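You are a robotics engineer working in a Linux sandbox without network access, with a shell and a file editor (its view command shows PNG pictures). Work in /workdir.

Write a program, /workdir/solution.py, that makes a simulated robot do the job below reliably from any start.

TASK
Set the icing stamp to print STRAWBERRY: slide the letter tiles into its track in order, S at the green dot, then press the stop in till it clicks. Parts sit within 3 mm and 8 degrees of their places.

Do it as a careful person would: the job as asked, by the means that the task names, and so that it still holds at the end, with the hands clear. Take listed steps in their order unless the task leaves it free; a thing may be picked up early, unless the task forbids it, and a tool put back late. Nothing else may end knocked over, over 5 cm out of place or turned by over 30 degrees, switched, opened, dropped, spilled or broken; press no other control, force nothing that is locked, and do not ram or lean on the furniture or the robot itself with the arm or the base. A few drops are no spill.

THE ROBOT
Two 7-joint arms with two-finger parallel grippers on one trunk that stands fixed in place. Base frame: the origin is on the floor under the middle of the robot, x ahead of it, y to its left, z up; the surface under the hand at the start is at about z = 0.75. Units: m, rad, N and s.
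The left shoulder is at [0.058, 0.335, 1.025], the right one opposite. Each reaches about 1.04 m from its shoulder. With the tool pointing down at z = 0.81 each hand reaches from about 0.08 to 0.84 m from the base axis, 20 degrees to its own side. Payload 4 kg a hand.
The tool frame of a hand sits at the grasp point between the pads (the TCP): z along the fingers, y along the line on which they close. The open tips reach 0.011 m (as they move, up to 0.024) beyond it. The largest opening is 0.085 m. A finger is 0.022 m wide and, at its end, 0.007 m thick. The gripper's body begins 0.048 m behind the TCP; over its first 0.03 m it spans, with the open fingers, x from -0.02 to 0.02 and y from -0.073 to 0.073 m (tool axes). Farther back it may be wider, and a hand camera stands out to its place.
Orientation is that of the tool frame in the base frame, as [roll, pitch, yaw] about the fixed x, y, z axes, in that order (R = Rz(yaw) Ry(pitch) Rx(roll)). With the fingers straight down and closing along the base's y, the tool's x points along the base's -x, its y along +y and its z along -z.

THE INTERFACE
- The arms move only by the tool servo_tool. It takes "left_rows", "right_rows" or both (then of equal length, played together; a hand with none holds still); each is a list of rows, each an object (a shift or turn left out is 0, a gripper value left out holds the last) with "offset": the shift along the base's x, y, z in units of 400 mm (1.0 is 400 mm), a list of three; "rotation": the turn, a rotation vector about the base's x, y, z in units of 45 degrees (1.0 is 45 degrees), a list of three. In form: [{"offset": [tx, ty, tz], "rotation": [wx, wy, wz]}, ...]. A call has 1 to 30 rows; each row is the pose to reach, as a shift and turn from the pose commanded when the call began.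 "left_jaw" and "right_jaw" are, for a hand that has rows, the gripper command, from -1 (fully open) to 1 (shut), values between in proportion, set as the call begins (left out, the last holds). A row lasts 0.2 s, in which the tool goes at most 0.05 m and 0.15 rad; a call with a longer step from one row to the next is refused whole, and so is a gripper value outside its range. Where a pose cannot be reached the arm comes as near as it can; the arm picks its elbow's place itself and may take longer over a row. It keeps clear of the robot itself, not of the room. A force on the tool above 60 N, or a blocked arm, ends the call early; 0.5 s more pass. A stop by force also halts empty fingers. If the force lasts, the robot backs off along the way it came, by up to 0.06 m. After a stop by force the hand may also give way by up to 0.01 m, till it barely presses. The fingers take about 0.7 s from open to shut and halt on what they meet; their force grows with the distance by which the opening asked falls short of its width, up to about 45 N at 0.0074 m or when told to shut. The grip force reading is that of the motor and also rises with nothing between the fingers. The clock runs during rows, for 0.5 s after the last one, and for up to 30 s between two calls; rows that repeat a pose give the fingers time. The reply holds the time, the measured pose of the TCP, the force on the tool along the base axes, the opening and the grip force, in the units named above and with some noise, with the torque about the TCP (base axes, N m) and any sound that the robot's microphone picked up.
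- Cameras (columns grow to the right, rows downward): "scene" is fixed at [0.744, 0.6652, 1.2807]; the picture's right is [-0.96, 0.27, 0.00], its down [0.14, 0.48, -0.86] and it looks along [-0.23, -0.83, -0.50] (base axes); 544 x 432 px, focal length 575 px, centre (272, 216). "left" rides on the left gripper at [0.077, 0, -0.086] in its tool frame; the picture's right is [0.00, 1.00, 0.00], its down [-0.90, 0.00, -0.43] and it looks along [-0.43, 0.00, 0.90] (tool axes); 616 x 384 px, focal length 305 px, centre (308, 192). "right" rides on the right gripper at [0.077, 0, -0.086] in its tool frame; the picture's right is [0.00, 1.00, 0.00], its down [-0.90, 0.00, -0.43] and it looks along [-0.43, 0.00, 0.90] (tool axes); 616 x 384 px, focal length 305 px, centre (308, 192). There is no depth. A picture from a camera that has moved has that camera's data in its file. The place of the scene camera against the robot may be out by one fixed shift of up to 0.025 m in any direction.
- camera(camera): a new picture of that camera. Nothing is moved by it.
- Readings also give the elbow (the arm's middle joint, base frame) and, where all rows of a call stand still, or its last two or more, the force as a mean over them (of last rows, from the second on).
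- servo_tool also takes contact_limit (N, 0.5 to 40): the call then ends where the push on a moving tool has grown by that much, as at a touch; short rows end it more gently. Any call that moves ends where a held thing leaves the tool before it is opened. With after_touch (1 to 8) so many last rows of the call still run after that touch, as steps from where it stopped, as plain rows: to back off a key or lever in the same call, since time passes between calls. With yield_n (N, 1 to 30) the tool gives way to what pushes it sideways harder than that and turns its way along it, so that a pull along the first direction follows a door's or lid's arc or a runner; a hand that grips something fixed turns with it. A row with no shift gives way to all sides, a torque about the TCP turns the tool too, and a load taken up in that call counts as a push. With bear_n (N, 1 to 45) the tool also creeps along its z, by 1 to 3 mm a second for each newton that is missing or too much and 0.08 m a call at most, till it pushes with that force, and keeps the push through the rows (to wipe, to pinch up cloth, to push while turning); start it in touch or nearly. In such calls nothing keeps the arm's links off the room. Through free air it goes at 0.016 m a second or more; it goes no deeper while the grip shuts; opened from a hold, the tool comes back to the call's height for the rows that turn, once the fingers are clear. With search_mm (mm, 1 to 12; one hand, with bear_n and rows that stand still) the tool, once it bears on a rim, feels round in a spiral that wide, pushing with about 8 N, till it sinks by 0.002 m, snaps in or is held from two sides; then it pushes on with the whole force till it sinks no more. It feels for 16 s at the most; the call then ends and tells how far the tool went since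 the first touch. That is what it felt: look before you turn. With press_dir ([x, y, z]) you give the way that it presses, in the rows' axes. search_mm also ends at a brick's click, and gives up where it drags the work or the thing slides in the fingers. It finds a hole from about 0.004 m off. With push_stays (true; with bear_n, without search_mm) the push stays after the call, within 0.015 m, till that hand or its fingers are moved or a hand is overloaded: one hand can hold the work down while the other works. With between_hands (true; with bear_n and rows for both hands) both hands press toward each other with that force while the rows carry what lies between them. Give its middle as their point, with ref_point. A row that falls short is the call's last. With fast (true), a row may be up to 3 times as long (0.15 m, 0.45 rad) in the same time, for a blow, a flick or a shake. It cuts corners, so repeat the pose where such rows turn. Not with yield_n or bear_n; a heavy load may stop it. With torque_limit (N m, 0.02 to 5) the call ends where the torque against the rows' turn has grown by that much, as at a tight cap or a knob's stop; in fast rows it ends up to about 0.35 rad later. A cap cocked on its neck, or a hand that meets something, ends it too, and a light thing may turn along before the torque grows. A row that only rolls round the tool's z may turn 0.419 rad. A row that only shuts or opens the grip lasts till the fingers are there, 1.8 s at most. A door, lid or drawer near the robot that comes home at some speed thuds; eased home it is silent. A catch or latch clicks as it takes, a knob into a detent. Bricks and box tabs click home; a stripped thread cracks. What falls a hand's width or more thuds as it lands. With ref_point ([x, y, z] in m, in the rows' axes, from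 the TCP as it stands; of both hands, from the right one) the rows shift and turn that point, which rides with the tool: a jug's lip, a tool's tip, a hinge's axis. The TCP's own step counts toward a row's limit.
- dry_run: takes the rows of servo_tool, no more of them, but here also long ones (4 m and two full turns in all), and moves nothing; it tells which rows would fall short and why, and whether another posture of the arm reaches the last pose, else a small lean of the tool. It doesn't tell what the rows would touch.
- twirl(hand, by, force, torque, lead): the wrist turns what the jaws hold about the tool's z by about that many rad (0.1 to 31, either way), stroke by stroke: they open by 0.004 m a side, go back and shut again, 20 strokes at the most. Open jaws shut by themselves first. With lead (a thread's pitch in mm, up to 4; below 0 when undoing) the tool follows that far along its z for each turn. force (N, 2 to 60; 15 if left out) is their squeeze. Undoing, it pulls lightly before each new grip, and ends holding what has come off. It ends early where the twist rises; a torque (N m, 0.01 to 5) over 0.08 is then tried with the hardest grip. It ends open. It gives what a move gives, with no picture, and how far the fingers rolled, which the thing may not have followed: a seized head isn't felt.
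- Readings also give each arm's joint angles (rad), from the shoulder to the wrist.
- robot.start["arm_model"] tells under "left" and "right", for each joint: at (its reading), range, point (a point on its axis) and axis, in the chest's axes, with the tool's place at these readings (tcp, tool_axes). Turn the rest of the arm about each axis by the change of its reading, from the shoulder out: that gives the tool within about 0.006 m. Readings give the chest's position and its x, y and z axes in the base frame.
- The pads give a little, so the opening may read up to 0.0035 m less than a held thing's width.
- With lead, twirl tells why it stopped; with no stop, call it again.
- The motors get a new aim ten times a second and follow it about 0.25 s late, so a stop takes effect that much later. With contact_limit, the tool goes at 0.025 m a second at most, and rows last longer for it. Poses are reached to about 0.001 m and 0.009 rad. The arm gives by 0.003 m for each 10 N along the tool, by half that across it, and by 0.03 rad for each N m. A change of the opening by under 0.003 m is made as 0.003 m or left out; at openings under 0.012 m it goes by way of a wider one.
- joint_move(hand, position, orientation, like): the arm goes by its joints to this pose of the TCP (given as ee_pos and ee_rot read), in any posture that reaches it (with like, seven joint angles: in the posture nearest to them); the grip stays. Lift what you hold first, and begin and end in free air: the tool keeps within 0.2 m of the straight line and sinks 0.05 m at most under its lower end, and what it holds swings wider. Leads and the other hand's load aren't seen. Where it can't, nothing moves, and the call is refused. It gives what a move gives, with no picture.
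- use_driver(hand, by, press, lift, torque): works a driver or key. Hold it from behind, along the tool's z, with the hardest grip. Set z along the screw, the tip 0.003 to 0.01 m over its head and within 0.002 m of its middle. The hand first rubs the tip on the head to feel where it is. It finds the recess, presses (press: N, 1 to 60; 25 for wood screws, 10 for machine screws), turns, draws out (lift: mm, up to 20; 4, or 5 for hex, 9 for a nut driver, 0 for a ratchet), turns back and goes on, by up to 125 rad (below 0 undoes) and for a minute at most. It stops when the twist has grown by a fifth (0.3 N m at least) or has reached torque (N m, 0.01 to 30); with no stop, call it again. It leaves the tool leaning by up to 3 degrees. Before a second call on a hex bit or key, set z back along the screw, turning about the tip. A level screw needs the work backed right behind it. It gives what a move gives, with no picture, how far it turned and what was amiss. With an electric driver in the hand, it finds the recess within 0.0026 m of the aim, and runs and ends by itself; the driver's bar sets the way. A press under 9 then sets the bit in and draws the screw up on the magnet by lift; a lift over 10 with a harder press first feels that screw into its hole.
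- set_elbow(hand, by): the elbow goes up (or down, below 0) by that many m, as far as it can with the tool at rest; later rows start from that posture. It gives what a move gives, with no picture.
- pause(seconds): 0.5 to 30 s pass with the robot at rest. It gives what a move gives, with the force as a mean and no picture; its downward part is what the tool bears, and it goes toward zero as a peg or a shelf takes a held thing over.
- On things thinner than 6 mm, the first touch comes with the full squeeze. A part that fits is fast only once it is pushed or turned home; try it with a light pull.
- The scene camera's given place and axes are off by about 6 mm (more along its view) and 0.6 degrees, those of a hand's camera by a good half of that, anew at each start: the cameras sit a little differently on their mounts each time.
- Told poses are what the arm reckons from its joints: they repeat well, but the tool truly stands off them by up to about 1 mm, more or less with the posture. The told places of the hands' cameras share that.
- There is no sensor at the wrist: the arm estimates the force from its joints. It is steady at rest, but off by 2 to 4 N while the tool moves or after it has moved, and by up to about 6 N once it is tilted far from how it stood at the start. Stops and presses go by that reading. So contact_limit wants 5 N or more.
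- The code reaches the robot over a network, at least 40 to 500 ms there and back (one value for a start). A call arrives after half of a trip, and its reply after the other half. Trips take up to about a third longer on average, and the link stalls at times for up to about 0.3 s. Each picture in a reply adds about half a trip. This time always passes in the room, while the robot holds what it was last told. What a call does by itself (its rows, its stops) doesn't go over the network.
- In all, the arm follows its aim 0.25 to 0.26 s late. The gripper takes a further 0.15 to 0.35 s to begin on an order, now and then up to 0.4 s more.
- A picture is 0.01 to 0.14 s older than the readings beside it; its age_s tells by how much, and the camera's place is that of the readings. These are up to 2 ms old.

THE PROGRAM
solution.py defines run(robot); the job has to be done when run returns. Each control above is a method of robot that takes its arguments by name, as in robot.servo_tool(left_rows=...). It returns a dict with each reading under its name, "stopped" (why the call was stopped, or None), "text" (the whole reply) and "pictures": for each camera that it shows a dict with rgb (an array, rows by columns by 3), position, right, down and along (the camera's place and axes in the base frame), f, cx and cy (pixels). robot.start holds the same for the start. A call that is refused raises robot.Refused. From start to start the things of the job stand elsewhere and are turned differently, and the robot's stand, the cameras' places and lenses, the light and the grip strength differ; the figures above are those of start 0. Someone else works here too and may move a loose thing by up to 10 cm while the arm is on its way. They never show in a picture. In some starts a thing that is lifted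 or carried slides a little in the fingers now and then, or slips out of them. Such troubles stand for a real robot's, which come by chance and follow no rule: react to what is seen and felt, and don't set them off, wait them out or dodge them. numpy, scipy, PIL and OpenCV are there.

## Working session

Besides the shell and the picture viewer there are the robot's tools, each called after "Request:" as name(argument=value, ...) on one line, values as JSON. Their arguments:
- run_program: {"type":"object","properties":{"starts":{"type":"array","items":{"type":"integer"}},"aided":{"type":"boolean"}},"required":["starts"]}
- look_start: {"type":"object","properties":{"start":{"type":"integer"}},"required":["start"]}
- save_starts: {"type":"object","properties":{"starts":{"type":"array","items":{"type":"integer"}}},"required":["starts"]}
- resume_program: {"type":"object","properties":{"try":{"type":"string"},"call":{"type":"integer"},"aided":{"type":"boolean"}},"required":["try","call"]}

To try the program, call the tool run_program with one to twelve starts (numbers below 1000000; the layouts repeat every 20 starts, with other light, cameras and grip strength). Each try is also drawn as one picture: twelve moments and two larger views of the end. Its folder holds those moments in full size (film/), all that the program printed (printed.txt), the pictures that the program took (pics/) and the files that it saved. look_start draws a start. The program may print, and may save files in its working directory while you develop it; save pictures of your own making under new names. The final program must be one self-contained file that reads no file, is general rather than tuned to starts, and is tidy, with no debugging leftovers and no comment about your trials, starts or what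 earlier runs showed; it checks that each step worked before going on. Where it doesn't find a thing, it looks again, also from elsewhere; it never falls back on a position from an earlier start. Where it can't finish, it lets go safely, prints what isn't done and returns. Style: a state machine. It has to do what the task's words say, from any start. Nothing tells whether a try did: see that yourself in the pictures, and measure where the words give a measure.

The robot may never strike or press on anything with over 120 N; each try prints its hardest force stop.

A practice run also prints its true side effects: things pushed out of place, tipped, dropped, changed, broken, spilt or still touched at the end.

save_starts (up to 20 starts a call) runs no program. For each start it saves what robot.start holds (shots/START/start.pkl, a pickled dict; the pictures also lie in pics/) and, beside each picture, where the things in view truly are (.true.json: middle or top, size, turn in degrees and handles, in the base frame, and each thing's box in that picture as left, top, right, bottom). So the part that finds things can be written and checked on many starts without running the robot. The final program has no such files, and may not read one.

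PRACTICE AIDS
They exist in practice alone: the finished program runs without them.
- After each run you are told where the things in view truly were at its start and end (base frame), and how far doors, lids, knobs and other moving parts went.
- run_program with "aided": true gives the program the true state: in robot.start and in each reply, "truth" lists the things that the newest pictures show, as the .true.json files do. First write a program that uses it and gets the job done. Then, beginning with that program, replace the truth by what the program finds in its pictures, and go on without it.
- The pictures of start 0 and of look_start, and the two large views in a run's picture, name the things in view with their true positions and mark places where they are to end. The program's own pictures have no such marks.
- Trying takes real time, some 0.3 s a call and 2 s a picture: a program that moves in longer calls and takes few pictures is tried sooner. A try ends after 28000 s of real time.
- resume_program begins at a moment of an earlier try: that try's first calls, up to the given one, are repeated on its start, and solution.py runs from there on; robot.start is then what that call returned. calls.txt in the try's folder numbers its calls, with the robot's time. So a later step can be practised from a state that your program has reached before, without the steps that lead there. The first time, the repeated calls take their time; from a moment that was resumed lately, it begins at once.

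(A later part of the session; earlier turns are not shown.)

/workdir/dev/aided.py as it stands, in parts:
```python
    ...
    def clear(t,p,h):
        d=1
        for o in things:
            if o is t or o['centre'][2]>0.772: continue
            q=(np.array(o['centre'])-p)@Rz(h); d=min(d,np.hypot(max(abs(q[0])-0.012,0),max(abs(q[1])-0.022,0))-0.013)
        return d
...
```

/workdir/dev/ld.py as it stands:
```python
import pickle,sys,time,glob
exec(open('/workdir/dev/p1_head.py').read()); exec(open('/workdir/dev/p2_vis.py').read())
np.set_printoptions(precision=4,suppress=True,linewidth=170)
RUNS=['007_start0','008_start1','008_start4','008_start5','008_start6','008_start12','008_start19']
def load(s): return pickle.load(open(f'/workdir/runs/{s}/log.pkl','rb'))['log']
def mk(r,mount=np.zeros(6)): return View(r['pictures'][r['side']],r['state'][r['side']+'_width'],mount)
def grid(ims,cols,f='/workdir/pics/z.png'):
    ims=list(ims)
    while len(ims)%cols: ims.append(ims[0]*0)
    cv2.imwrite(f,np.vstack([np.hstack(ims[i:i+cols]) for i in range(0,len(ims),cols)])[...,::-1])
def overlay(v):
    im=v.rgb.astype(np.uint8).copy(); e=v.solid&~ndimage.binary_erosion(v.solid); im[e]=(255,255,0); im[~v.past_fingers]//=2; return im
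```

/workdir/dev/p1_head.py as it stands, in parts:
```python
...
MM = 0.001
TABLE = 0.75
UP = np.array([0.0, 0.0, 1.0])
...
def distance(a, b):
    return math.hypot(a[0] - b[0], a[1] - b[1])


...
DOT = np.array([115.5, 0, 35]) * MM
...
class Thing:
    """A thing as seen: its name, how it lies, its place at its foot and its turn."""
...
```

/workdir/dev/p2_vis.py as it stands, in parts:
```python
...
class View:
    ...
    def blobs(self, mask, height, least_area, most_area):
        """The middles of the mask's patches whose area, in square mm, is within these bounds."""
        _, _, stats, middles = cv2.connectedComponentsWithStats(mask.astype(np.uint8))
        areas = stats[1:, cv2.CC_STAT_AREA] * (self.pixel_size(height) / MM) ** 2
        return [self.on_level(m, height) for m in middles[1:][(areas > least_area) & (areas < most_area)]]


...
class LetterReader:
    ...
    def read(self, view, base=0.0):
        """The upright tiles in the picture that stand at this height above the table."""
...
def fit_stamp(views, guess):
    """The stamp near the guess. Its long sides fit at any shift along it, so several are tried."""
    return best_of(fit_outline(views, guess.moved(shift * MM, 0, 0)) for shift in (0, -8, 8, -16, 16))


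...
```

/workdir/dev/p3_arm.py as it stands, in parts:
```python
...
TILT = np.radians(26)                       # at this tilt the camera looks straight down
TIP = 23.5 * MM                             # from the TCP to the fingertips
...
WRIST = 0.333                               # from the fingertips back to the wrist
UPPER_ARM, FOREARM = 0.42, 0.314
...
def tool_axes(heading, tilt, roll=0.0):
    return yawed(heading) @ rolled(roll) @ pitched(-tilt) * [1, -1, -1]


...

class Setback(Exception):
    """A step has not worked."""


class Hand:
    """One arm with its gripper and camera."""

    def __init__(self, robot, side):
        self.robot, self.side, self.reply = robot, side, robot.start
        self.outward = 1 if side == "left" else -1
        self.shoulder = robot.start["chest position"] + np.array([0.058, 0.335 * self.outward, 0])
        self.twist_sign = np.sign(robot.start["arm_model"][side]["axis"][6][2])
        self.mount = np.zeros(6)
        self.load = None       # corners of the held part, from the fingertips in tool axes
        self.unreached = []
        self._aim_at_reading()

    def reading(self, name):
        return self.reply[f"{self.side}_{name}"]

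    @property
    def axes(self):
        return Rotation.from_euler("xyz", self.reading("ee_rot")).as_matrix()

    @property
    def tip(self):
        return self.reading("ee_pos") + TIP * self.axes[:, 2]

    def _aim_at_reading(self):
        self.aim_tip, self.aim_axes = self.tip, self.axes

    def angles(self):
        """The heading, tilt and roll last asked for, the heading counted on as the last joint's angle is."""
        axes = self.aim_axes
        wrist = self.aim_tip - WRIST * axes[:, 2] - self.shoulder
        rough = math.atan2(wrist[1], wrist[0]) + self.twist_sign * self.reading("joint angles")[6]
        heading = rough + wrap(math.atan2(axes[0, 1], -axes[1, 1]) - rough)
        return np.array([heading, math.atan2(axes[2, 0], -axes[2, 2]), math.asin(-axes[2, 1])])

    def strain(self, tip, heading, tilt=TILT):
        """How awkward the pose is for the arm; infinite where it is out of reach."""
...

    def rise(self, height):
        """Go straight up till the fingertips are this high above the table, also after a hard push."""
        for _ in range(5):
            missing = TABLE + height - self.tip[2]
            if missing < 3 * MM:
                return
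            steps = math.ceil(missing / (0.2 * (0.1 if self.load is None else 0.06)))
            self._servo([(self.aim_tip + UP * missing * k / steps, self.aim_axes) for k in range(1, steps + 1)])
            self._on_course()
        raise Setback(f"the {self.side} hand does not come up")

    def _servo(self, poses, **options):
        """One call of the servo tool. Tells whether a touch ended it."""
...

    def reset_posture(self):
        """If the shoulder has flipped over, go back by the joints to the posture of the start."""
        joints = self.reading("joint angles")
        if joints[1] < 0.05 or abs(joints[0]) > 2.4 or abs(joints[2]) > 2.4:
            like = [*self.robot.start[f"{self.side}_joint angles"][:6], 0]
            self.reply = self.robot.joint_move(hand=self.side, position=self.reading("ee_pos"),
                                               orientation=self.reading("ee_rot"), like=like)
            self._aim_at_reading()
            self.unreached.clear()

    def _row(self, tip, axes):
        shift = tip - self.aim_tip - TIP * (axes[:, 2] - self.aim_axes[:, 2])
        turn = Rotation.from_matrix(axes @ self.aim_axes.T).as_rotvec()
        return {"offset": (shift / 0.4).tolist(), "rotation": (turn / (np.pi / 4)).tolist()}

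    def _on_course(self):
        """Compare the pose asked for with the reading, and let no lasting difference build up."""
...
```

Request:
run_program(starts=[12], aided=true)

```text
start 12: the program ran to its end; ended at 215 s after 60 calls; force stops 0; side effects: none; picture: runs/011_start12/film.png
truly, at the start (base frame, m): icing stamp middle [0.687, -0.013, 0.767], turned -89.0 degrees; letter s tile middle [0.634, -0.025, 0.762], turned -90.0 degrees; letter t tile middle [0.59, 0.023, 0.762], turned -40.0 degrees; letter r tile middle [0.611, -0.172, 0.762], turned 130.0 degrees; letter a tile middle [0.748, -0.058, 0.762], turned -102.0 degrees; letter w tile middle [0.553, -0.084, 0.762], turned 162.0 degrees; letter b tile middle [0.541, 0.051, 0.762], turned 26.0 degrees; letter e tile middle [0.616, -0.084, 0.762], turned -66.0 degrees; letter r tile middle [0.535, -0.03, 0.762], turned 94.0 degrees; letter r tile middle [0.741, 0.003, 0.762], turned -98.0 degrees; letter y tile middle [0.534, -0.195, 0.762], turned -19.0 degrees; end stop middle [0.559, -0.135, 0.76], turned 99.0 degrees; icing scraper middle [0.658, 0.2, 0.756], turned -82.0 degrees; strawberry middle [0.691, 0.457, 0.767], turned 172.0 degrees; strawberry middle [0.66, 0.502, 0.77], turned -80.0 degrees; strawberry puree jug middle [0.835, 0.365, 0.8], turned -30.0 degrees
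truly, at the end (base frame, m): icing stamp middle [0.687, -0.013, 0.767], turned -89.0 degrees; letter s tile middle [0.634, -0.025, 0.762], turned -90.0 degrees; letter t tile middle [0.59, 0.023, 0.762], turned -40.0 degrees; letter r tile middle [0.611, -0.172, 0.762], turned 130.0 degrees; letter a tile middle [0.748, -0.058, 0.762], turned -102.0 degrees; letter w tile middle [0.553, -0.084, 0.762], turned 162.0 degrees; letter b tile middle [0.541, 0.051, 0.762], turned 26.0 degrees; letter e tile middle [0.616, -0.084, 0.762], turned -66.0 degrees; letter r tile middle [0.535, -0.03, 0.762], turned 94.0 degrees; letter r tile middle [0.741, 0.003, 0.762], turned -98.0 degrees; letter y tile middle [0.534, -0.195, 0.762], turned -19.0 degrees; end stop middle [0.559, -0.135, 0.76], turned 99.0 degrees; icing spatula middle [0.859, -0.195, 0.764], turned 2.0 degrees; strawberry middle [0.66, 0.502, 0.77], turned -80.0 degrees; strawberry middle [0.691, 0.457, 0.767], turned 172.0 degrees; front carrier clip middle [0.861, 0.11, 0.82], turned to 166.0 degrees (shut 0.0, open 168.0)
truly, parts that move: front carrier clip turns from 0 (shut) to 168 (open) degrees: 166 at the start, 166 to 166 on the way, 166 at the end
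{'stopped': None, 'text': 'left hand would fall short: row 2 (row 2: joint 4 at its end (1 is at the shoulder); short by 0.435 m and 0.0 rad; no clear posture reaches the last pose from here)', 'left hand would fall short': 'row 2 (row 2: joint 4 at its end (1 is at the shoulder); short by 0.435 m and 0.0 rad; no clear posture reaches the last pose from here)'}
every row is in reach
13 flip [ 0.59  1.19 -1.01  1.12 -1.54 -1.78  0.91] -> [ 1.35  0.97  0.91  1.06  0.09  1.24 -1.48] 15.1
3 flip [ 0.62  0.94  1.03  1.76  1.56 -1.56 -0.78] -> [-0.6   0.83 -1.11  1.63 -0.    0.69  1.19] 8.2
20 flip [-0.24  0.9  -0.64  1.53  2.65 -0.51 -1.59] -> [-0.39  0.88 -1.    1.43  0.05  0.66  1.01] 9.2
clock 214.4 pics 0
```

```bash
cd /workdir; cat > dev/ik1.py <<'E'
import pickle,numpy as np,sys
from scipy.spatial.transform import Rotation as Ro
np.set_printoptions(precision=2,suppress=True,linewidth=190)
D=pickle.load(open('/workdir/runs/011_start12/log.pkl','rb'))
print({k:v for k,v in D['model']['left'].items() if k not in('at','range','point','axis')})
def fk(M,q):
    P=np.array(M['point']);A=np.array(M['axis']);R=np.eye(3);t=np.array([0,0,1.0246]);pts=[];ax=[]
    for i in range(7):
        p=R@P[i]+t;a=R@A[i];pts.append(p);ax.append(a)
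        r=Ro.from_rotvec(a/np.linalg.norm(a)*(q[i]-M['at'][i])).as_matrix();R=r@R;t=r@(t-p)+p
    tcp=R@M['tcp']+t;ax=np.array(ax);J=np.vstack([np.cross(ax,tcp-np.array(pts)).T,ax.T])
    return tcp,R@np.array(M['tool_axes']).T,J
def sim(m,lam=0.02,k=0,rest=None):
    M=D['model'][m['side']];q=np.array(m['j0'])
    for tip,axes in m['poses']:
        for _ in range(4):
            p,R,J=fk(M,q);e=np.r_[tip-0.0235*axes[:,2]-p,Ro.from_matrix(axes@R.T).as_rotvec()]
            Ji=J.T@np.linalg.inv(J@J.T+lam**2*np.eye(6));q=q+Ji@e*(0.6 if _<2 else 1)
            if k: q+=k*(np.eye(7)-np.linalg.pinv(J)@J)@(rest-q)
    return q
if __name__=='__main__':
  for m in D['moves']:
    q=sim(m);print(m['side'][0],len(m['poses']),np.array(m['j0']),np.array(m['j1']),q-m['j1'])
E
python3 dev/ik1.py
```

```text
{'slides': [False, False, False, False, False, False, False], 'tcp': [0.4936, 0.2273, -0.0082], 'tool_axes': [[-1.0, 0.0006, -0.0001], [0.0006, 1.0, -0.0001], [0.0001, -0.0001, -1.0]]}
r 20 [-0.68  0.64 -1.42  1.54  0.63  1.5   2.39] [-0.98  0.4  -0.76  1.61  0.28  1.24  0.8 ] [-0.01  0.   -0.02  0.    0.02  0.   -0.02]
r 5 [-0.98  0.4  -0.76  1.61  0.28  1.24  0.8 ] [-0.98  0.43 -0.59  1.57  0.25  1.22  0.35] [ 0.01 -0.    0.01  0.   -0.   -0.    0.01]
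l 12 [-0.36  0.52 -0.95  1.5   0.42  1.35  2.53] [-0.75  0.81 -0.82  1.91 -0.23  0.92  2.07] [-0.   -0.    0.    0.   -0.01 -0.    0.01]
l 20 [-0.75  0.81 -0.82  1.91 -0.23  0.92  2.07] [ 0.81  0.92  0.65  1.03 -0.57  1.4  -0.74] [-0.05 -0.03 -0.14  0.    0.11 -0.04 -0.06]
l 8 [ 0.81  0.92  0.65  1.03 -0.57  1.4  -0.74] [ 0.66  1.02  0.63  0.89 -0.98  1.36 -1.52] [ 0.   -0.   -0.    0.01  0.   -0.01 -0.  ]
l 20 [ 0.66  1.02  0.63  0.89 -0.98  1.36 -1.52] [ 0.78  0.64  0.36  1.52 -0.44  0.85  0.78] [-0.    0.   -0.01 -0.    0.01  0.01 -0.01]
l 7 [ 0.78  0.64  0.36  1.52 -0.44  0.85  0.78] [ 0.31  0.66 -0.04  1.55 -0.52  0.98  1.84] [ 0.   -0.   -0.   -0.    0.01 -0.   -0.  ]
l 20 [ 0.31  0.66 -0.04  1.55 -0.52  0.98  1.84] [ 1.68  0.82  1.36  2.   -0.6   0.76 -0.69] [ 0.01  0.03  0.04  0.   -0.05  0.02  0.05]
l 11 [ 1.68  0.82  1.36  2.   -0.6   0.76 -0.69] [ 1.    1.16  1.45  1.39 -0.69  1.54 -1.59] [ 0.    0.01  0.01 -0.   -0.    0.    0.  ]
l 9 [ 1.    1.16  1.45  1.39 -0.69  1.54 -1.59] [ 1.19  1.04  1.25  1.39 -0.66  1.06 -0.8 ] [ 0.   -0.   -0.    0.01  0.   -0.01 -0.  ]
l 6 [ 1.19  1.04  1.25  1.39 -0.66  1.06 -0.8 ] [ 1.56  0.51  1.16  2.23 -0.6   0.37 -0.11] [-0.01 -0.   -0.   -0.    0.   -0.   -0.  ]
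l 14 [ 1.56  0.51  1.16  2.23 -0.6   0.37 -0.11] [ 0.97  0.79  1.09  1.75 -1.19  1.3  -1.03] [ 0.    0.01  0.01 -0.   -0.    0.01  0.  ]
l 17 [ 0.97  0.79  1.09  1.75 -1.19  1.3  -1.03] [ 1.08  0.71  0.76  1.65 -0.79  0.59  0.46] [ 0.01  0.    0.01 -0.   -0.01  0.01  0.01]
l 10 [ 1.08  0.71  0.76  1.65 -0.79  0.59  0.46] [-0.45  0.77 -0.65  1.86 -0.56  0.74  2.05] [ 0.4  -0.11  0.61  0.02 -0.41  0.26  0.34]
l 6 [-0.45  0.77 -0.65  1.86 -0.56  0.74  2.05] [-0.41  0.81 -0.53  1.68 -0.79  0.48  1.8 ] [-0.01  0.   -0.01 -0.    0.01  0.   -0.01]
l 8 [-0.41  0.81 -0.53  1.68 -0.79  0.48  1.8 ] [-0.37  0.82 -1.03  2.18 -1.02  0.01  2.09] [ 0.   -0.    0.   -0.    0.07  0.   -0.07]
l 6 [-0.37  0.82 -1.03  2.18 -1.02  0.01  2.09] [-0.69  0.75 -0.83  2.06 -0.88  0.27  2.02] [ 0.01 -0.02  0.03  0.   -0.06  0.02  0.05]
l 14 [-0.69  0.75 -0.83  2.06 -0.88  0.27  2.02] [ 0.59  1.19 -1.01  1.12 -1.54 -1.78  0.91] [-0.02  0.02 -0.06  0.    0.05 -0.04  0.  ]
l 5 [ 0.59  1.19 -1.01  1.12 -1.54 -1.78  0.91] [ 0.63  1.03 -0.95  1.01 -1.66 -1.82  1.08] [-0.02  0.03 -0.09  0.    0.07 -0.05 -0.  ]
l 8 [ 1.35  0.97  0.91  1.06  0.09  1.24 -1.48] [ 0.06  0.48 -0.17  1.91  0.17  0.3  -0.1 ] [ 0.05 -0.    0.06 -0.   -0.09  0.01  0.07]
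l 7 [ 0.06  0.48 -0.17  1.91  0.17  0.3  -0.1 ] [ 1.54  0.99  1.04  1.63 -0.04  0.64 -1.33] [-0.01 -0.01 -0.01  0.    0.02 -0.01 -0.01]
l 7 [ 1.54  0.99  1.04  1.63 -0.04  0.64 -1.33] [ 0.39  0.65  0.35  1.92  0.73 -0.28 -0.82] [-0.01 -0.   -0.02  0.   -0.03  0.    0.04]
l 11 [ 0.39  0.65  0.35  1.92  0.73 -0.28 -0.82] [ 1.28  1.17  1.03  1.1  -0.13  1.36 -1.72] [ 0.01  0.01  0.04  0.   -0.04  0.01  0.03]
l 3 [ 1.28  1.17  1.03  1.1  -0.13  1.36 -1.72] [ 1.48  0.98  1.09  1.74 -0.04  0.75 -1.49] [-0.01 -0.01 -0.02 -0.    0.04  0.   -0.03]
l 8 [ 1.48  0.98  1.09  1.74 -0.04  0.75 -1.49] [ 0.34  0.64  0.1   1.6   0.06  0.46 -0.24] [-0.    0.   -0.   -0.01  0.    0.01 -0.  ]
l 16 [ 0.34  0.64  0.1   1.6   0.06  0.46 -0.24] [ 0.53  0.97 -0.2   0.91  0.58  1.45  1.11] [-0.   -0.   -0.01 -0.    0.    0.   -0.  ]
l 12 [ 0.53  0.97 -0.2   0.91  0.58  1.45  1.11] [-0.06  0.79 -0.72  1.87 -0.14 -0.03  0.85] [-0.01  0.01 -0.01  0.   -0.   -0.01  0.01]
l 17 [-0.06  0.79 -0.72  1.87 -0.14 -0.03  0.85] [-0.59  0.36 -0.01  1.58  0.    1.2   0.57] [ 0.01 -0.    0.01  0.   -0.   -0.    0.01]
r 14 [-0.98  0.43 -0.59  1.57  0.25  1.22  0.35] [-0.26  0.83 -0.9   1.58  0.43  0.69  0.59] [-0.01  0.01 -0.01 -0.    0.01  0.   -0.01]
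r 13 [-0.26  0.83 -0.9   1.58  0.43  0.69  0.59] [ 0.93  0.77  0.19  1.34  0.36  0.89 -1.35] [ 0.01  0.    0.02 -0.01 -0.02  0.    0.01]
r 7 [ 0.93  0.77  0.19  1.34  0.36  0.89 -1.35] [ 1.16  0.75  0.87  2.04  0.79  0.2  -1.83] [-0.01 -0.01 -0.02 -0.01  0.03  0.02 -0.02]
r 15 [ 1.16  0.75  0.87  2.04  0.79  0.2  -1.83] [ 0.62  0.94  1.03  1.76  1.56 -1.56 -0.78] [ 0.01  0.01  0.02 -0.   -0.   -0.01 -0.  ]
r 6 [ 0.62  0.94  1.03  1.76  1.56 -1.56 -0.78] [ 0.68  0.77  1.13  1.67  1.7  -1.61 -0.99] [-0.    0.   -0.   -0.    0.   -0.01  0.  ]
r 20 [-0.6   0.83 -1.11  1.63 -0.    0.69  1.19] [ 0.35  0.6   0.21  1.46 -0.25  1.14 -1.06] [-0.05  0.   -0.09 -0.01  0.06  0.   -0.05]
r 7 [ 0.35  0.6   0.21  1.46 -0.25  1.14 -1.06] [ 0.11  0.52  0.23  1.83 -0.73  0.86 -1.24] [ 0.    0.    0.   -0.01  0.    0.01 -0.01]
r 20 [ 0.11  0.52  0.23  1.83 -0.73  0.86 -1.24] [ 0.04  0.39 -0.32  2.07  0.06  0.33  0.21] [ 0.   -0.    0.    0.    0.   -0.01 -0.01]
r 10 [ 0.04  0.39 -0.32  2.07  0.06  0.33  0.21] [-0.71  1.12 -1.21  1.71  0.27  0.87  1.43] [ 0. -0.  0. -0. -0.  0. -0.]
r 3 [-0.71  1.12 -1.21  1.71  0.27  0.87  1.43] [-0.22  0.97 -1.02  1.39  0.39  1.05  1.23] [ 0.    0.   -0.   -0.    0.01 -0.   -0.  ]
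r 5 [-0.22  0.97 -1.02  1.39  0.39  1.05  1.23] [-0.31  0.95 -1.03  1.87  0.23  0.26  0.94] [ 0.    0.   -0.    0.    0.   -0.   -0.01]
r 17 [-0.31  0.95 -1.03  1.87  0.23  0.26  0.94] [ 1.01  1.04  0.98  1.09 -0.46  1.08 -0.9 ] [ 0.02  0.03  0.08 -0.   -0.08  0.03  0.04]
r 17 [ 1.01  1.04  0.98  1.09 -0.46  1.08 -0.9 ] [-0.23  0.98 -1.03  1.77  0.24  0.32  0.95] [-0.    0.   -0.   -0.    0.01  0.01 -0.01]
r 7 [-0.23  0.98 -1.03  1.77  0.24  0.32  0.95] [-0.21  1.13 -0.97  0.91  0.4   1.34  1.41] [ 0.    0.   -0.01  0.    0.01 -0.   -0.01]
r 20 [-0.21  1.13 -0.97  0.91  0.4   1.34  1.41] [ 1.26  1.01  1.17  1.71 -0.43  0.53 -0.85] [-0. -0. -0. -0.  0. -0.  0.]
r 3 [ 1.26  1.01  1.17  1.71 -0.43  0.53 -0.85] [ 1.22  1.22  1.31  1.42 -0.43  0.97 -1.2 ] [-0.    0.01  0.01 -0.01 -0.    0.01  0.  ]
r 14 [ 1.22  1.22  1.31  1.42 -0.43  0.97 -1.2 ] [ 0.48  0.93  0.55  1.07 -0.34  1.67  0.26] [ 0.   -0.    0.01  0.   -0.01 -0.    0.  ]
r 10 [ 0.48  0.93  0.55  1.07 -0.34  1.67  0.26] [ 1.47  0.88  0.92  1.77 -0.5   0.17 -0.41] [ 0.    0.    0.   -0.    0.02  0.   -0.02]
r 15 [ 1.47  0.88  0.92  1.77 -0.5   0.17 -0.41] [-0.71  0.98 -1.42  1.93  0.65  0.97  1.  ] [ 0.   -0.01  0.01  0.   -0.01 -0.    0.01]
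r 10 [-0.71  0.98 -1.42  1.93  0.65  0.97  1.  ] [ 0.47  0.6  -0.42  1.74  0.65  0.46 -0.62] [-0.    0.   -0.   -0.   -0.    0.01 -0.  ]
r 7 [ 0.47  0.6  -0.42  1.74  0.65  0.46 -0.62] [-0.25  0.77 -1.13  1.92  0.65  0.58  0.37] [ 0.   -0.    0.   -0.   -0.01  0.01  0.01]
r 7 [-0.25  0.77 -1.13  1.92  0.65  0.58  0.37] [-0.98  1.04 -1.24  2.01  0.66  0.34  0.65] [-0.    0.   -0.01  0.    0.02  0.   -0.02]
r 10 [-0.98  1.04 -1.24  2.01  0.66  0.34  0.65] [ 0.46  1.13 -0.65  0.67  0.72  1.86  0.31] [ 0.  0. -0. -0.  0.  0. -0.]
r 20 [ 0.46  1.13 -0.65  0.67  0.72  1.86  0.31] [ 0.41  0.65 -0.07  1.57  0.56  1.08 -2.05] [ 0.02 -0.    0.02  0.   -0.01 -0.01  0.01]
r 20 [ 0.41  0.65 -0.07  1.57  0.56  1.08 -2.05] [-0.24  0.9  -0.64  1.53  2.65 -0.51 -1.59] [-0.02  0.01 -0.03  0.    0.04  0.01 -0.03]
r 6 [-0.24  0.9  -0.64  1.53  2.65 -0.51 -1.59] [-0.21  0.73 -0.58  1.44  2.65 -0.72 -1.74] [-0.01  0.   -0.02 -0.    0.02  0.   -0.01]
r 4 [-0.39  0.88 -1.    1.43  0.05  0.66  1.01] [-0.55  1.14 -1.09  1.42  0.17  0.91  1.44] [ 0.    0.   -0.   -0.01  0.    0.01 -0.  ]
```

```bash
cd /workdir; cat > /tmp/v.py <<'E'
exec(open('/workdir/dev/ld.py').read())
log=load('010_start12')
grid([log[i]['pictures'][log[i]['side']]['rgb'] for i in (22,50,54,58,61,65)],2)
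E
python3 /tmp/v.py; python3 - <<'E'
import json,glob
for s in range(20):
    T={}
    for f in glob.glob(f'/workdir/shots/{s}/**/*.true.json',recursive=True):
        d=json.load(open(f))
        for t in (d if isinstance(d,list) else d.get('things',d)):
            T[t['name']]=t
    if s==0: print(T.keys(), T.get('icing stamp'))
    print(s,[(k[:14],[round(x,2) for x in (t.get('middle') or t.get('top'))],t.get('turn') or t.get('turn_deg')) for k,t in T.items() if k in('icing stamp','icing scraper','icing spatula')])
print({k:t.get('size') for k,t in T.items()})
E
```

```text
dict_keys(['icing stamp', 'letter s tile', 'letter t tile', 'letter r tile', 'letter a tile', 'letter w tile', 'letter b tile', 'letter e tile', 'letter y tile', 'end stop', 'icing scraper', 'strawberry', 'front carrier clip']) {'name': 'icing stamp', 'centre': [0.727, 0.084, 0.767], 'size': [0.254, 0.044, 0.035], 'yaw': -98.0, 'tilt': 0, 'foot_top_z': [0.75, 0.785], 'box': [44, 263, 248, 319]}Traceback (most recent call last):
  File "<stdin>", line 9, in <module>
TypeError: 'NoneType' object is not iterable
```

View /workdir/pics/z.png

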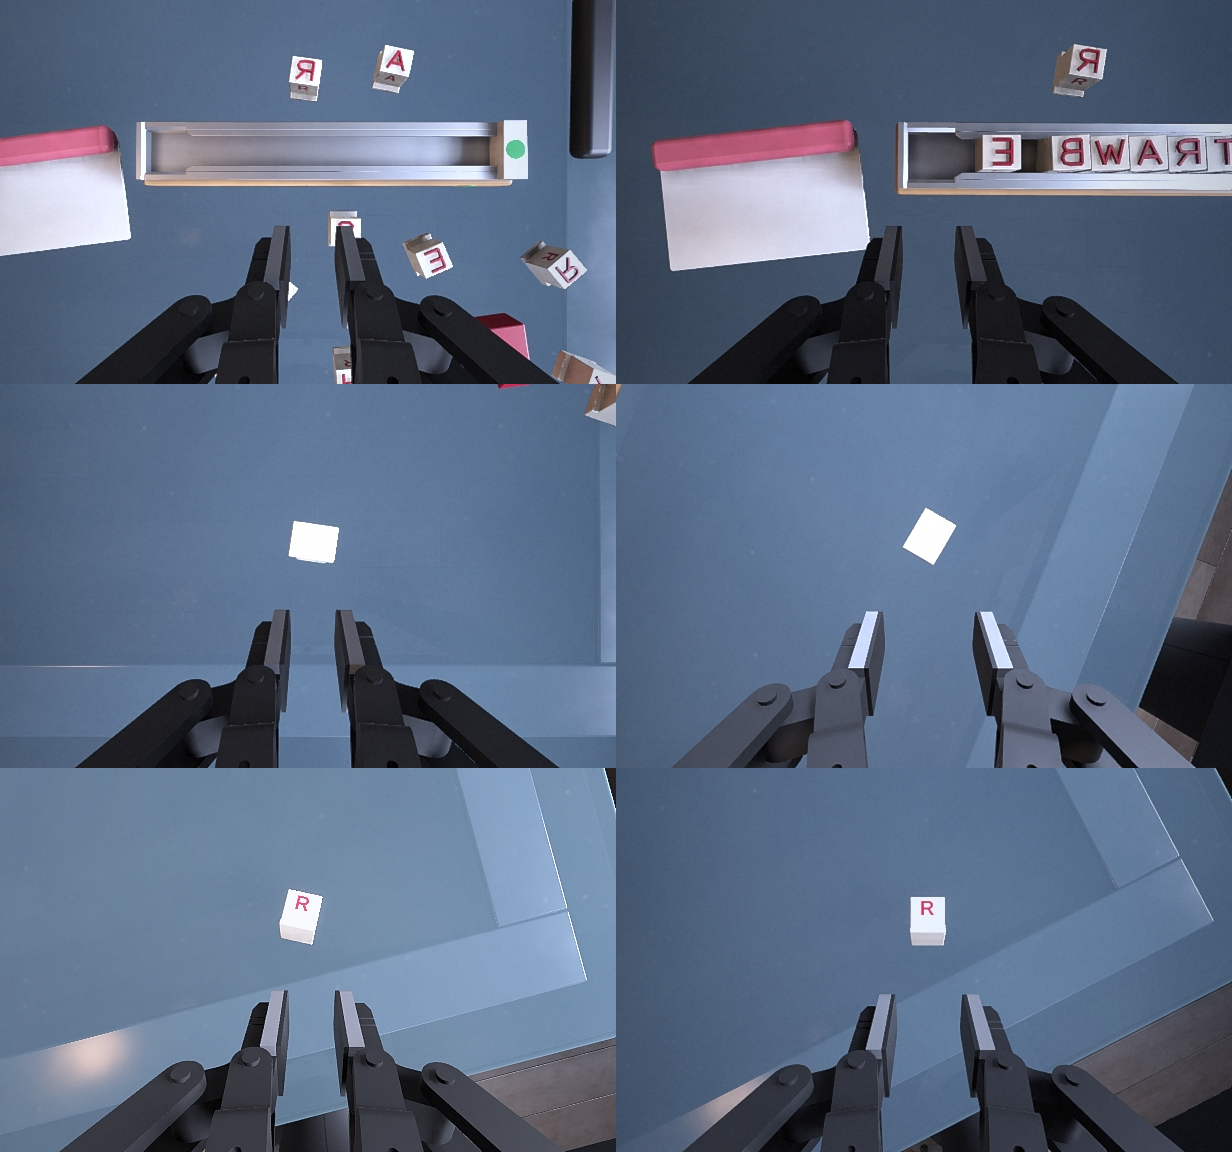

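```bash
cd /workdir; python3 - <<'E'
import json,glob
A={}
for s in range(20):
    T={};til=[]
    for f in glob.glob(f'/workdir/shots/{s}/**/*.true.json',recursive=True):
        d=json.load(open(f))
        for t in (d if isinstance(d,list) else d.get('things',d)):
            T[t['name']]=t;A[t['name']]=t
            if 'tile' in t['name'] or 'stop' in t['name']: til.append(t['centre'])
    import numpy as np
    til=np.array(til)
    print(s,[(k[6:10],[round(x,2) for x in t['centre'][:2]],t.get('yaw')) for k,t in T.items() if k in('icing stamp','icing scraper','icing spatula')],til.min(0)[:2],til.max(0)[:2])
print({k:(t.get('size'),t.get('foot_top_z')) for k,t in A.items()})
E
```

```text
0 [('stam', [0.73, 0.08], -98.0), ('scra', [0.66, 0.3], -82.0)] [ 0.537 -0.141] [0.655 0.179]
1 [('stam', [0.76, -0.08], -94.0), ('scra', [0.71, 0.15], -82.0)] [ 0.586 -0.267] [0.692 0.024]
2 [('stam', [0.66, 0.12], -88.0), ('scra', [0.61, 0.35], -82.0)] [ 0.484 -0.078] [0.607 0.314]
3 [('stam', [0.74, -0.07], -84.0), ('scra', [0.66, 0.15], -82.0)] [ 0.534 -0.263] [0.664 0.03 ]
4 [('stam', [0.82, 0.08], -89.0), ('spat', [0.86, -0.1], 2.0), ('scra', [0.66, 0.3], -82.0)] [ 0.539 -0.107] [0.752 0.223]
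5 [('stam', [0.77, -0.03], 77.0), ('scra', [0.66, 0.2], -82.0), ('spat', [0.86, -0.2], 2.0)] [ 0.53  -0.231] [0.67  0.148]
6 [('stam', [0.78, -0.02], -58.0), ('scra', [0.66, 0.2], -82.0), ('spat', [0.86, -0.2], 2.0)] [ 0.534 -0.228] [0.659 0.097]
7 [('stam', [0.79, 0.03], -96.0)] [ 0.598 -0.117] [0.719 0.184]
8 [('stam', [0.75, -0.03], -93.0), ('scra', [0.66, 0.2], -82.0)] [ 0.533 -0.216] [0.69  0.152]
9 [('stam', [0.73, 0.13], -104.0), ('spat', [0.86, -0.04], 2.0), ('scra', [0.66, 0.35], -82.0)] [ 0.532 -0.056] [0.648 0.267]
10 [('stam', [0.73, -0.03], -106.0), ('scra', [0.61, 0.2], -82.0), ('spat', [0.81, -0.2], 2.0)] [ 0.483 -0.178] [0.642 0.157]
11 [('stam', [0.81, 0.09], -95.0), ('scra', [0.71, 0.3], -82.0)] [ 0.593 -0.077] [0.736 0.194]
12 [('stam', [0.69, -0.01], -89.0), ('scra', [0.66, 0.2], -82.0)] [ 0.534 -0.195] [0.748 0.051]
13 [('stam', [0.79, 0.13], -87.0), ('scra', [0.71, 0.35], -82.0)] [ 0.581 -0.091] [0.718 0.282]
14 [('stam', [0.72, 0.09], -95.0), ('scra', [0.66, 0.3], -82.0)] [ 0.534 -0.135] [0.657 0.256]
15 [('stam', [0.72, -0.07], -88.0), ('scra', [0.66, 0.15], -82.0), ('spat', [0.86, -0.24], 2.0)] [ 0.532 -0.275] [0.778 0.048]
16 [('stam', [0.72, -0.07], -96.0), ('scra', [0.66, 0.15], -82.0), ('spat', [0.86, -0.24], 2.0)] [ 0.556 -0.299] [0.649 0.077]
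17 [('stam', [0.74, 0.12], -89.0), ('scra', [0.66, 0.35], -82.0), ('spat', [0.86, -0.04], 2.0)] [ 0.531 -0.096] [0.748 0.283]
18 [('stam', [0.78, 0.04], -105.0), ('scra', [0.66, 0.25], -82.0)] [ 0.53  -0.188] [0.693 0.153]
19 [('stam', [0.8, 0.14], 89.0), ('scra', [0.71, 0.35], -82.0), ('spat', [0.91, -0.04], 2.0)] [ 0.582 -0.005] [0.732 0.241]
{'icing stamp': ([0.254, 0.044, 0.035], [0.75, 0.785]), 'letter s tile': ([0.02, 0.026, 0.025], [0.75, 0.775]), 'letter t tile': ([0.02, 0.026, 0.025], [0.75, 0.775]), 'letter r tile': ([0.02, 0.026, 0.025], [0.75, 0.775]), 'letter a tile': ([0.02, 0.026, 0.025], [0.75, 0.775]), 'letter w tile': ([0.02, 0.026, 0.025], [0.75, 0.775]), 'letter b tile': ([0.02, 0.026, 0.025], [0.75, 0.775]), 'letter e tile': ([0.02, 0.026, 0.025], [0.75, 0.775]), 'letter y tile': ([0.02, 0.026, 0.025], [0.75, 0.775]), 'end stop': ([0.026, 0.026, 0.021], [0.75, 0.771]), 'icing scraper': ([0.13, 0.085, 0.012], [0.75, 0.762]), 'strawberry': ([0.037, 0.032, 0.028], [0.756, 0.784]), 'front carrier clip': (None, None), 'strawberry puree jug': ([0.115, 0.075, 0.1], [0.75, 0.85]), 'icing spatula': ([0.346, 0.032, 0.025], [0.741, 0.787])}
```

```bash
cd /workdir; cp -r dev /tmp/dev_bak_010; python3 - <<'E'
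s=open('dev/p3_arm.py').read()
a=s.index('class Setback'); 
head=s[:a]
new='''class Setback(Exception):
    """A step has not worked."""


def way(start, goal, step, turn):
    """Poses from one (tip, angles) to another, in even steps that are at most this long and turn this far."""
    (tip, angles), shift, change = start, goal[0] - start[0], goal[1] - start[1]
    count = max(1, math.ceil(np.linalg.norm(shift) / step), math.ceil(np.linalg.norm(change) / turn))
    return [(tip + shift * k / count, tool_axes(*angles + change * k / count)) for k in range(1, count + 1)]


def tangle(joints):
    """How far the shoulder or the wrist has flipped over; 0 in the arm's natural posture."""
    if joints is None:
        return math.inf
    return max(abs(joints[4]) - 1.3, 0) + max(abs(joints[2]) - 1.4, 0) + 10 * max(0.1 - joints[1], 0)


class Linkage:
    """The joints of an arm. The arm follows a way by the least motion of them, so its posture can be foretold."""

    def __init__(self, model, chest):
        self.at, self.axes = np.array(model["at"]), np.array(model["axis"])
        self.points, self.tcp = model["point"] + chest, model["tcp"] + chest
        self.tool_axes = np.array(model["tool_axes"]).T
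        self.low, self.high = np.array(model["range"]).T

    def _tool(self, joints):
        """The TCP, the tool's axes, and how each joint shifts and turns the tool."""
        turn, shift, points, axes = np.eye(3), np.zeros(3), [], []
        turns = Rotation.from_rotvec(self.axes * (joints - self.at)[:, None]).as_matrix()
        for point, axis, own in zip(self.points, self.axes, turns):
            points.append(turn @ point + shift)
            axes.append(turn @ axis)
            turn = turn @ own
            shift = points[-1] - turn @ point
        tcp = turn @ self.tcp + shift
        return tcp, turn @ self.tool_axes, np.hstack([np.cross(axes, tcp - points), axes]).T

    def follow(self, joints, poses):
        """The joint angles after these poses, or None if a joint comes to its end on the way."""
        joints = np.array(joints)
        for tip, axes in poses:
            for share in (0.6, 1.0):
                tcp, tool, slopes = self._tool(joints)
                miss = np.append(tip - TIP * axes[:, 2] - tcp, Rotation.from_matrix(axes @ tool.T).as_rotvec())
                joints += share * slopes.T @ np.linalg.solve(slopes @ slopes.T + 4e-4 * np.eye(6), miss)
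            if (joints < self.low).any() or (joints > self.high).any():
                return None
        return joints


class Hand:
    """One arm with its gripper and camera."""

    def __init__(self, robot, side):
        self.robot, self.side, self.reply = robot, side, robot.start
        self.outward = 1 if side == "left" else -1
        chest = np.array(robot.start["chest position"])
        self.shoulder = chest + (0.058, 0.335 * self.outward, 0)
        self.linkage = Linkage(robot.start["arm_model"][side], chest)
        self.mount = np.zeros(6)
        self.load = None       # corners of the held part, from the fingertips in tool axes
        self.unreached = []
        self._aim_at_reading()

    def reading(self, name):
        return self.reply[f"{self.side}_{name}"]

    @property
    def axes(self):
        return Rotation.from_euler("xyz", self.reading("ee_rot")).as_matrix()

    @property
    def tip(self):
        return self.reading("ee_pos") + TIP * self.axes[:, 2]

    def _aim_at_reading(self):
        self.aim_tip, self.aim_axes = self.tip, self.axes

    def angles(self):
        """The heading, tilt and roll last asked for."""
        axes = self.aim_axes
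        heading = math.atan2(axes[0, 1], -axes[1, 1])
        if abs(heading) > 2.6:  # near half a turn, the last joint tells which way round the hand has come
            heading %= math.copysign(2 * np.pi, self.linkage.axes[6, 2] * self.reading("joint angles")[6])
        return np.array([heading, math.atan2(axes[2, 0], -axes[2, 2]), math.asin(-axes[2, 1])])

    def strain(self, tip, heading, tilt=TILT):
        """How awkward the pose is for the arm; infinite where it is out of reach."""
        lean = WRIST * math.sin(tilt)
        x, y, z = tip - self.shoulder + (-lean * math.cos(heading), -lean * math.sin(heading), WRIST * math.cos(tilt))
        reach, twist = math.hypot(x, y, z), heading - math.atan2(y, x)
        if not 0.33 < reach < 0.715 or x < 0.1 or abs(twist) > 2.5 or abs(heading) > 2.3:
            return math.inf
        upper_arm, forearm = (math.acos(sign * z / reach) - math.acos((a * a + reach ** 2 - b * b) / (2 * a * reach))
                              for sign, a, b in ((1, UPPER_ARM, FOREARM), (-1, FOREARM, UPPER_ARM)))
        wrist_bend = math.acos(math.cos(forearm) * math.cos(tilt) + math.sin(forearm) * math.sin(tilt) * math.cos(twist))
        if upper_arm < 0.3 or wrist_bend > 1.9:  # with the upper arm near upright the shoulder would flip over
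            return math.inf
        if any(distance(tip, place) < 0.05 and math.hypot(heading - h, tilt - t) < 0.3 for place, h, t in self.unreached):
            return math.inf
        overbent = max(tilt * math.cos(twist) - forearm + 0.15, 0)
        return 0.2 * twist ** 2 + 0.1 * heading ** 2 + 15 * max(abs(reach - 0.52) - 0.14, 0) + 3 * overbent

    def route(self, tip, heading, tilt):
        """The stops on the best way to the pose, and how tangled the arm then is.

        Where the fingers point along the forearm the wrist may flip over, which a steeper hand avoids.
        """
        start, goal = (self.aim_tip, self.angles()), (np.asarray(tip), np.array([heading, tilt, 0]))
        best = [goal], math.inf
        for steep in (None, 0.15, -0.15, -0.4):
            stops = [(place, np.array([angles[0], steep, 0])) for place, angles in (start, goal) if steep] + [goal]
            poses = [pose for leg in zip([start] + stops, stops) for pose in way(*leg, 0.03, 0.1)]
            best = min(best, (stops, tangle(self.linkage.follow(self.reading("joint angles"), poses))),
                       key=lambda route: round(route[1], 1))
            if best[1] < 0.05:
                break
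        return best

    def move(self, tip=None, heading=None, tilt=None, roll=0.0, opening=None, speed=0.2, rest=0, **feel):
        """Go straight to the pose and rest there for so many rows; with a contact limit, only up to a touch."""
        tip = self.aim_tip if tip is None else np.asarray(tip, float)
        angles = np.array([now if new is None else new for now, new in zip(self.angles(), (heading, tilt, roll))])
        jaw = {} if opening is None else {f"{self.side}_jaw": float(np.clip(1 - opening / 0.0425, -1, 1))}
        arrived = False
        while not arrived:
            poses = way((self.aim_tip, self.angles()), (tip, angles), 0.2 * speed, 0.13 if self.load is None else 0.1)
            arrived = len(poses) <= 20
            if self._servo(poses[:20] + poses[-1:] * rest * arrived, **jaw, **feel):
                return
            if not feel and not self._on_course():
                self.unreached.append((tip, *angles[:2]))
                raise Setback(f"the {self.side} arm has not reached its pose")

    def park(self):
        """Go to the side, and there bring the arm back to its natural posture if it has lost that."""
        place = np.array([0.43, 0.57 * self.outward, TABLE + 0.22])
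        self.rise(0.12)
        stops, tangled = self.route(place, 0, 0)
        for tip, angles in stops if tangled < math.inf else []:
            self.move(tip, *angles)
        if tangled > 0.1:
            self.rise(0.22)
            self.reply = self.robot.joint_move(
                hand=self.side, position=(place + TIP * UP).tolist(), orientation=[np.pi, 0, 0],
                like=[-0.55 * self.outward, 0.35, 0, 1.6, 0, 1.2, 0.55 * self.outward])
            self._aim_at_reading()
            self.unreached.clear()

'''
b=s.index('    def rise(self'); c=s.index('    def reset_posture'); d=s.index('    def _row')
open('dev/p3_arm.py','w').write(head+new+s[b:c]+s[d:])
E
cat > dev/ik2.py <<'E'
exec(open('/workdir/dev/ld.py').read()); exec(open('/workdir/dev/p3_arm.py').read())
np.set_printoptions(precision=2,suppress=True,linewidth=190)
class R: start=pickle.load(open('/workdir/shots/0/start.pkl','rb'))
D=pickle.load(open('/workdir/runs/011_start12/log.pkl','rb'))
L={s:Linkage(D['model'][s],np.array([0,0,1.0246])) for s in('left','right')}
t=time.time();e=[]
for m in D['moves']:
    q=L[m['side']].follow(m['j0'],m['poses']); e.append(np.nan if q is None else abs(q-m['j1']).max())
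print(np.array(e),time.time()-t)
rng=np.random.default_rng(1)
for side in('left','right'):
    h=Hand(R,side);h.reply=dict(h.reply);print(h.angles())
    def go(stops):
        q=h.reading('joint angles');st=(h.aim_tip,h.angles())
        q=h.linkage.follow(q,[p for leg in zip([st]+stops,stops) for p in way(*leg,0.03,0.1)])
        h.reply[side+'_joint angles']=q;h.aim_tip=stops[-1][0];h.aim_axes=tool_axes(*stops[-1][1])
    park=np.array([0.43,0.57*h.outward,0.97]);s,tg=h.route(park,0,0);go(s);q0=h.reading('joint angles');print(q0,tg)
    n=[0,0,0,0]
    for k in range(300):
        while True:
            tip=np.array([rng.uniform(0.38,0.8),rng.uniform(-0.3,0.3),rng.choice([0.8,0.81,0.9])]);hd=rng.uniform(-2.3,2.3);t=rng.choice([-0.43,0.45,0.45,0.45,0.45,0.8])
            if h.strain(tip,hd,t)<(1.5 if t>0.5 else 3):break
        s,tg=h.route(tip,hd,t);n[len(s)>1]+=1
        if tg>0.3:
            n[2]+=1;qq=h.reading('joint angles')
            h.reply[side+'_joint angles']=q0;h.aim_tip=park;h.aim_axes=tool_axes(0,0)
            s,tg2=h.route(tip,hd,t)
            if tg2>0.3:n[3]+=1
            if tg2<math.inf:go(s)
            print(side,qq,tip,'%.2f %.2f strain %.1f tg %.1f %.1f'%(hd,t,h.strain(tip,hd,t),tg,tg2),h.reading('joint angles'))
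        else: go(s)
    print(side,n)
E
python3 dev/ik2.py | cut -c1-200
```

```text
[0.02 0.01 0.01 0.14 0.01 0.01 0.01 0.05 0.01 0.01 0.01 0.01 0.02 0.6  0.01 0.07 0.06 0.07 0.09 0.09 0.02 0.05 0.04 0.04 0.01 0.01 0.01 0.02 0.01 0.03 0.03 0.02 0.01 0.09 0.01 0.01 0.
 0.01 0.01 0.09 0.01 0.01 0.   0.01 0.01 0.02 0.   0.   0.01 0.02 0.01 0.02 0.04 0.02 0.01] 0.13748955726623535
[-3.14  0.    0.  ]
[-0.56  0.36  0.02  1.59 -0.01  1.2   0.59] 0
left [ 0.6   0.97 -0.59  1.33  0.34  0.61 -2.67] [ 0.6  -0.22  0.81] 0.20 0.45 strain 1.1 tg inf 0.0 [ 1.    1.21  0.12  0.57  0.33  1.2  -1.26]
left [ 0.39  0.76  0.21  1.98  1.4  -0.78 -0.61] [ 0.68 -0.01  0.81] -0.65 0.45 strain 0.0 tg 0.8 0.0 [ 0.36  0.87 -0.19  1.36  0.13  0.48  0.1 ]
left [ 1.06  1.02  0.53  1.08 -0.68  0.73  0.42] [ 0.73 -0.02  0.8 ] 1.72 -0.43 strain 1.6 tg inf 0.0 [ 0.36  1.16  0.16  0.71 -0.59  1.14 -1.81]
left [ 0.36  1.16  0.16  0.71 -0.59  1.14 -1.81] [ 0.56 -0.29  0.81] -0.54 0.45 strain 0.2 tg inf 0.0 [ 0.93  1.07 -0.1   0.88  0.37  0.8  -0.63]
left [ 0.61  1.08 -0.05  0.56 -0.23  1.17 -2.44] [0.77 0.13 0.81] -0.14 0.45 strain 0.0 tg inf 0.0 [ 0.32  0.91  0.04  1.25  0.07  0.54 -0.22]
left [ 1.2   1.18  0.88  0.88 -0.59  0.96 -0.53] [ 0.46 -0.24  0.9 ] 0.77 -0.43 strain 1.3 tg inf 0.0 [ 0.73  1.09 -0.12  0.53 -0.32  1.53 -1.54]
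left [284, 16, 6, 0]
[ 3.14 -0.   -0.  ]
[-0.51  0.36  0.1   1.59 -0.04  1.2   0.61] 0
right [ 1.11  0.6   0.33  1.85  1.16 -0.29 -1.14] [0.51 0.22 0.9 ] 1.99 0.45 strain 1.1 tg 1.0 0.0 [ 0.49  1.04 -0.59  0.79  0.09  1.23  1.19]
right [ 0.24  0.51  0.01  2.04 -1.06 -0.32  0.75] [ 0.53 -0.13  0.9 ] -1.08 0.80 strain 0.9 tg 1.0 0.0 [ 0.94  0.79  0.16  1.44  0.67  1.3  -2.21]
right [-0.3   1.34 -1.3   1.02  0.89  1.16  0.88] [0.72 0.12 0.81] -1.89 -0.43 strain 2.1 tg inf 0.0 [ 0.54  1.18  0.28  0.63 -0.63  1.1  -2.13]
right [ 0.54  1.18  0.28  0.63 -0.63  1.1  -2.13] [ 0.62 -0.28  0.81] 2.20 0.45 strain 1.5 tg inf 0.0 [-0.29  1.09 -0.52  0.95  0.09  1.43  2.15]
right [-1.02  1.1  -1.08  2.03  0.23  0.58  1.57] [0.73 0.1  0.8 ] -0.36 0.80 strain 0.7 tg 0.3 0.0 [ 1.06  1.26  0.61  0.82  0.24  0.87 -1.42]
right [ 0.38  1.23 -0.03  0.56 -0.43  1.26  1.43] [ 0.63 -0.29  0.9 ] -0.70 0.80 strain 0.3 tg 0.8 0.0 [ 1.03  0.72  0.85  1.89  0.53  0.38 -1.58]
right [ 0.97  0.98  0.53  1.5   1.22 -0.33 -1.5 ] [0.45 0.16 0.9 ] 0.91 0.45 strain 0.1 tg 1.0 0.0 [ 0.69  0.59 -0.3   1.6   0.32  0.53 -0.24]
right [ 0.54  0.61 -0.11  1.83  1.33 -0.21 -1.03] [ 0.62 -0.2   0.8 ] 1.88 0.45 strain 1.1 tg 1.2 0.0 [-0.26  1.02 -0.52  1.18  0.01  1.13  1.82]
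right [286, 14, 8, 0]
```

```bash
cd /workdir; python3 - <<'E'
s=open('dev/p3_arm.py').read()
a=s.index('    def route('); b=s.index('    def move(')
s=s[:a]+'''    def route(self, tip, heading, tilt):
        """The stops on the best way to the pose, and how tangled the arm then is.

        Where the fingers point along the forearm the wrist may flip over, so the hand may have to
        turn at a steeper tilt; and far out it may have to come nearer to the shoulder for that.
        """
        start, goal = (self.aim_tip, self.angles()), (np.asarray(tip), np.array([heading, tilt, 0]))
        ends = [place + 25 * MM * UP for place, _ in (start, goal)]
        middle = np.mean(ends, 0)
        hub = middle + (1 - 0.55 / distance(middle, self.shoulder)) * (self.shoulder - middle) * (1, 1, 0)
        routes = [[goal]]
        for places in (ends, [hub, hub]):
            for steep in (0.15, -0.15, -0.4):
                turn = [(place, np.array([angles[0], steep, 0])) for place, (_, angles) in zip(places, (start, goal))]
                routes.append([(ends[0], start[1]), *turn, (ends[1], goal[1]), goal])
        best = [goal], math.inf
        for stops in routes:
            poses = [pose for leg in zip([start] + stops, stops) for pose in way(*leg, 0.03, 0.1)]
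            tangled = tangle(self.linkage.follow(self.reading("joint angles"), poses))
            best = (stops, tangled) if tangled < best[1] - 0.1 else best
            if best[1] < 0.1:
                break
        return best

'''+s[b:]
s=s.replace("like=[-0.55 * self.outward, 0.35, 0, 1.6, 0, 1.2, 0.55 * self.outward])","like=[-0.55, 0.35, 0, 1.6, 0, 1.2, 0.55])")
open('dev/p3_arm.py','w').write(s)
E
sed -i 's/range(300)/range(700)/' dev/ik2.py; python3 dev/ik2.py | cut -c1-200 | tail -n +3
```

```text
[-3.14  0.    0.  ]
[-0.56  0.36  0.02  1.59 -0.01  1.2   0.59] 0
left [ 1.14  0.81  1.03  1.97 -0.37  0.92  1.38] [0.46 0.22 0.9 ] 1.04 0.80 strain 0.8 tg 0.4 0.0 [ 0.75  0.58 -0.15  1.9   0.89  1.21 -2.5 ]
left [ 0.76  0.95  0.71  1.81  0.87 -0.56 -1.17] [0.72 0.16 0.8 ] -0.96 0.45 strain 0.2 tg 0.7 0.0 [-0.13  0.95 -0.42  1.3  -0.01  0.64  0.9 ]
left [ 0.56  1.25 -0.62  0.88  1.18  1.77 -2.43] [ 0.42 -0.28  0.81] -1.10 0.80 strain 1.3 tg 0.9 0.0 [ 1.01  0.83  0.01  1.76  0.3  -0.26 -0.23]
left [647, 53, 3, 0]
[ 3.14 -0.   -0.  ]
[-0.51  0.36  0.1   1.59 -0.04  1.2   0.61] 0
right [ 0.55  1.11 -0.86  0.75  0.96  1.1  -0.49] [ 0.69 -0.07  0.9 ] 0.51 0.80 strain 0.7 tg 0.4 0.0 [ 0.12  0.64 -0.3   1.81 -0.16 -0.07  0.39]
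right [ 0.91  0.94  0.67  1.79  0.98 -0.65 -1.12] [ 0.4  -0.15  0.81] 1.08 -0.43 strain 0.2 tg 1.4 0.0 [ 0.5   0.76 -0.22  1.6   0.33  1.22  0.2 ]
right [-0.25  1.29 -1.23  1.73 -1.1  -1.6   1.02] [ 0.58 -0.11  0.9 ] -0.68 0.45 strain 0.4 tg 0.4 0.0 [ 0.79  0.63  0.22  1.5   0.38  0.93 -1.51]
right [ 1.32  0.54  0.51  1.86  1.41 -0.16 -1.61] [ 0.76 -0.19  0.8 ] 1.32 0.45 strain 0.6 tg 0.7 0.0 [-0.15  1.12 -0.43  0.88 -0.06  1.05  1.33]
right [669, 31, 4, 0]
```

```bash
cd /workdir; cat > /tmp/v.py <<'E'
exec(open('/workdir/dev/ld.py').read())
log=load('010_start12')
V=[mk(r) for r in log[:6]]
for v in V: print(v.blobs((v.greenness > 0.15) & v.past_fingers, DOT[2], 15, 200))
g=Thing('stamp',np.array([0.687,-0.013,0.75]),np.radians(-89))
print(fit_stamp(V,g)); print([round(fit_stamp([v],g).score,2) for v in V])
grid([overlay(v) for v in V[:4]],2)
E
python3 /tmp/v.py
```

```text
[]
[]
[]
[array([ 0.6861, -0.1312,  0.785 ]), array([ 0.6573, -0.1168,  0.785 ])]
[]
[]
Thing(name='stamp', place=array([ 0.6844, -0.0153,  0.75  ]), yaw=np.float64(-1.5631297807597198), score=0.44498539435248297, lie='upright')
[1.0, 1.0, 0.95, 0.9, 0.0, 0.92]
```

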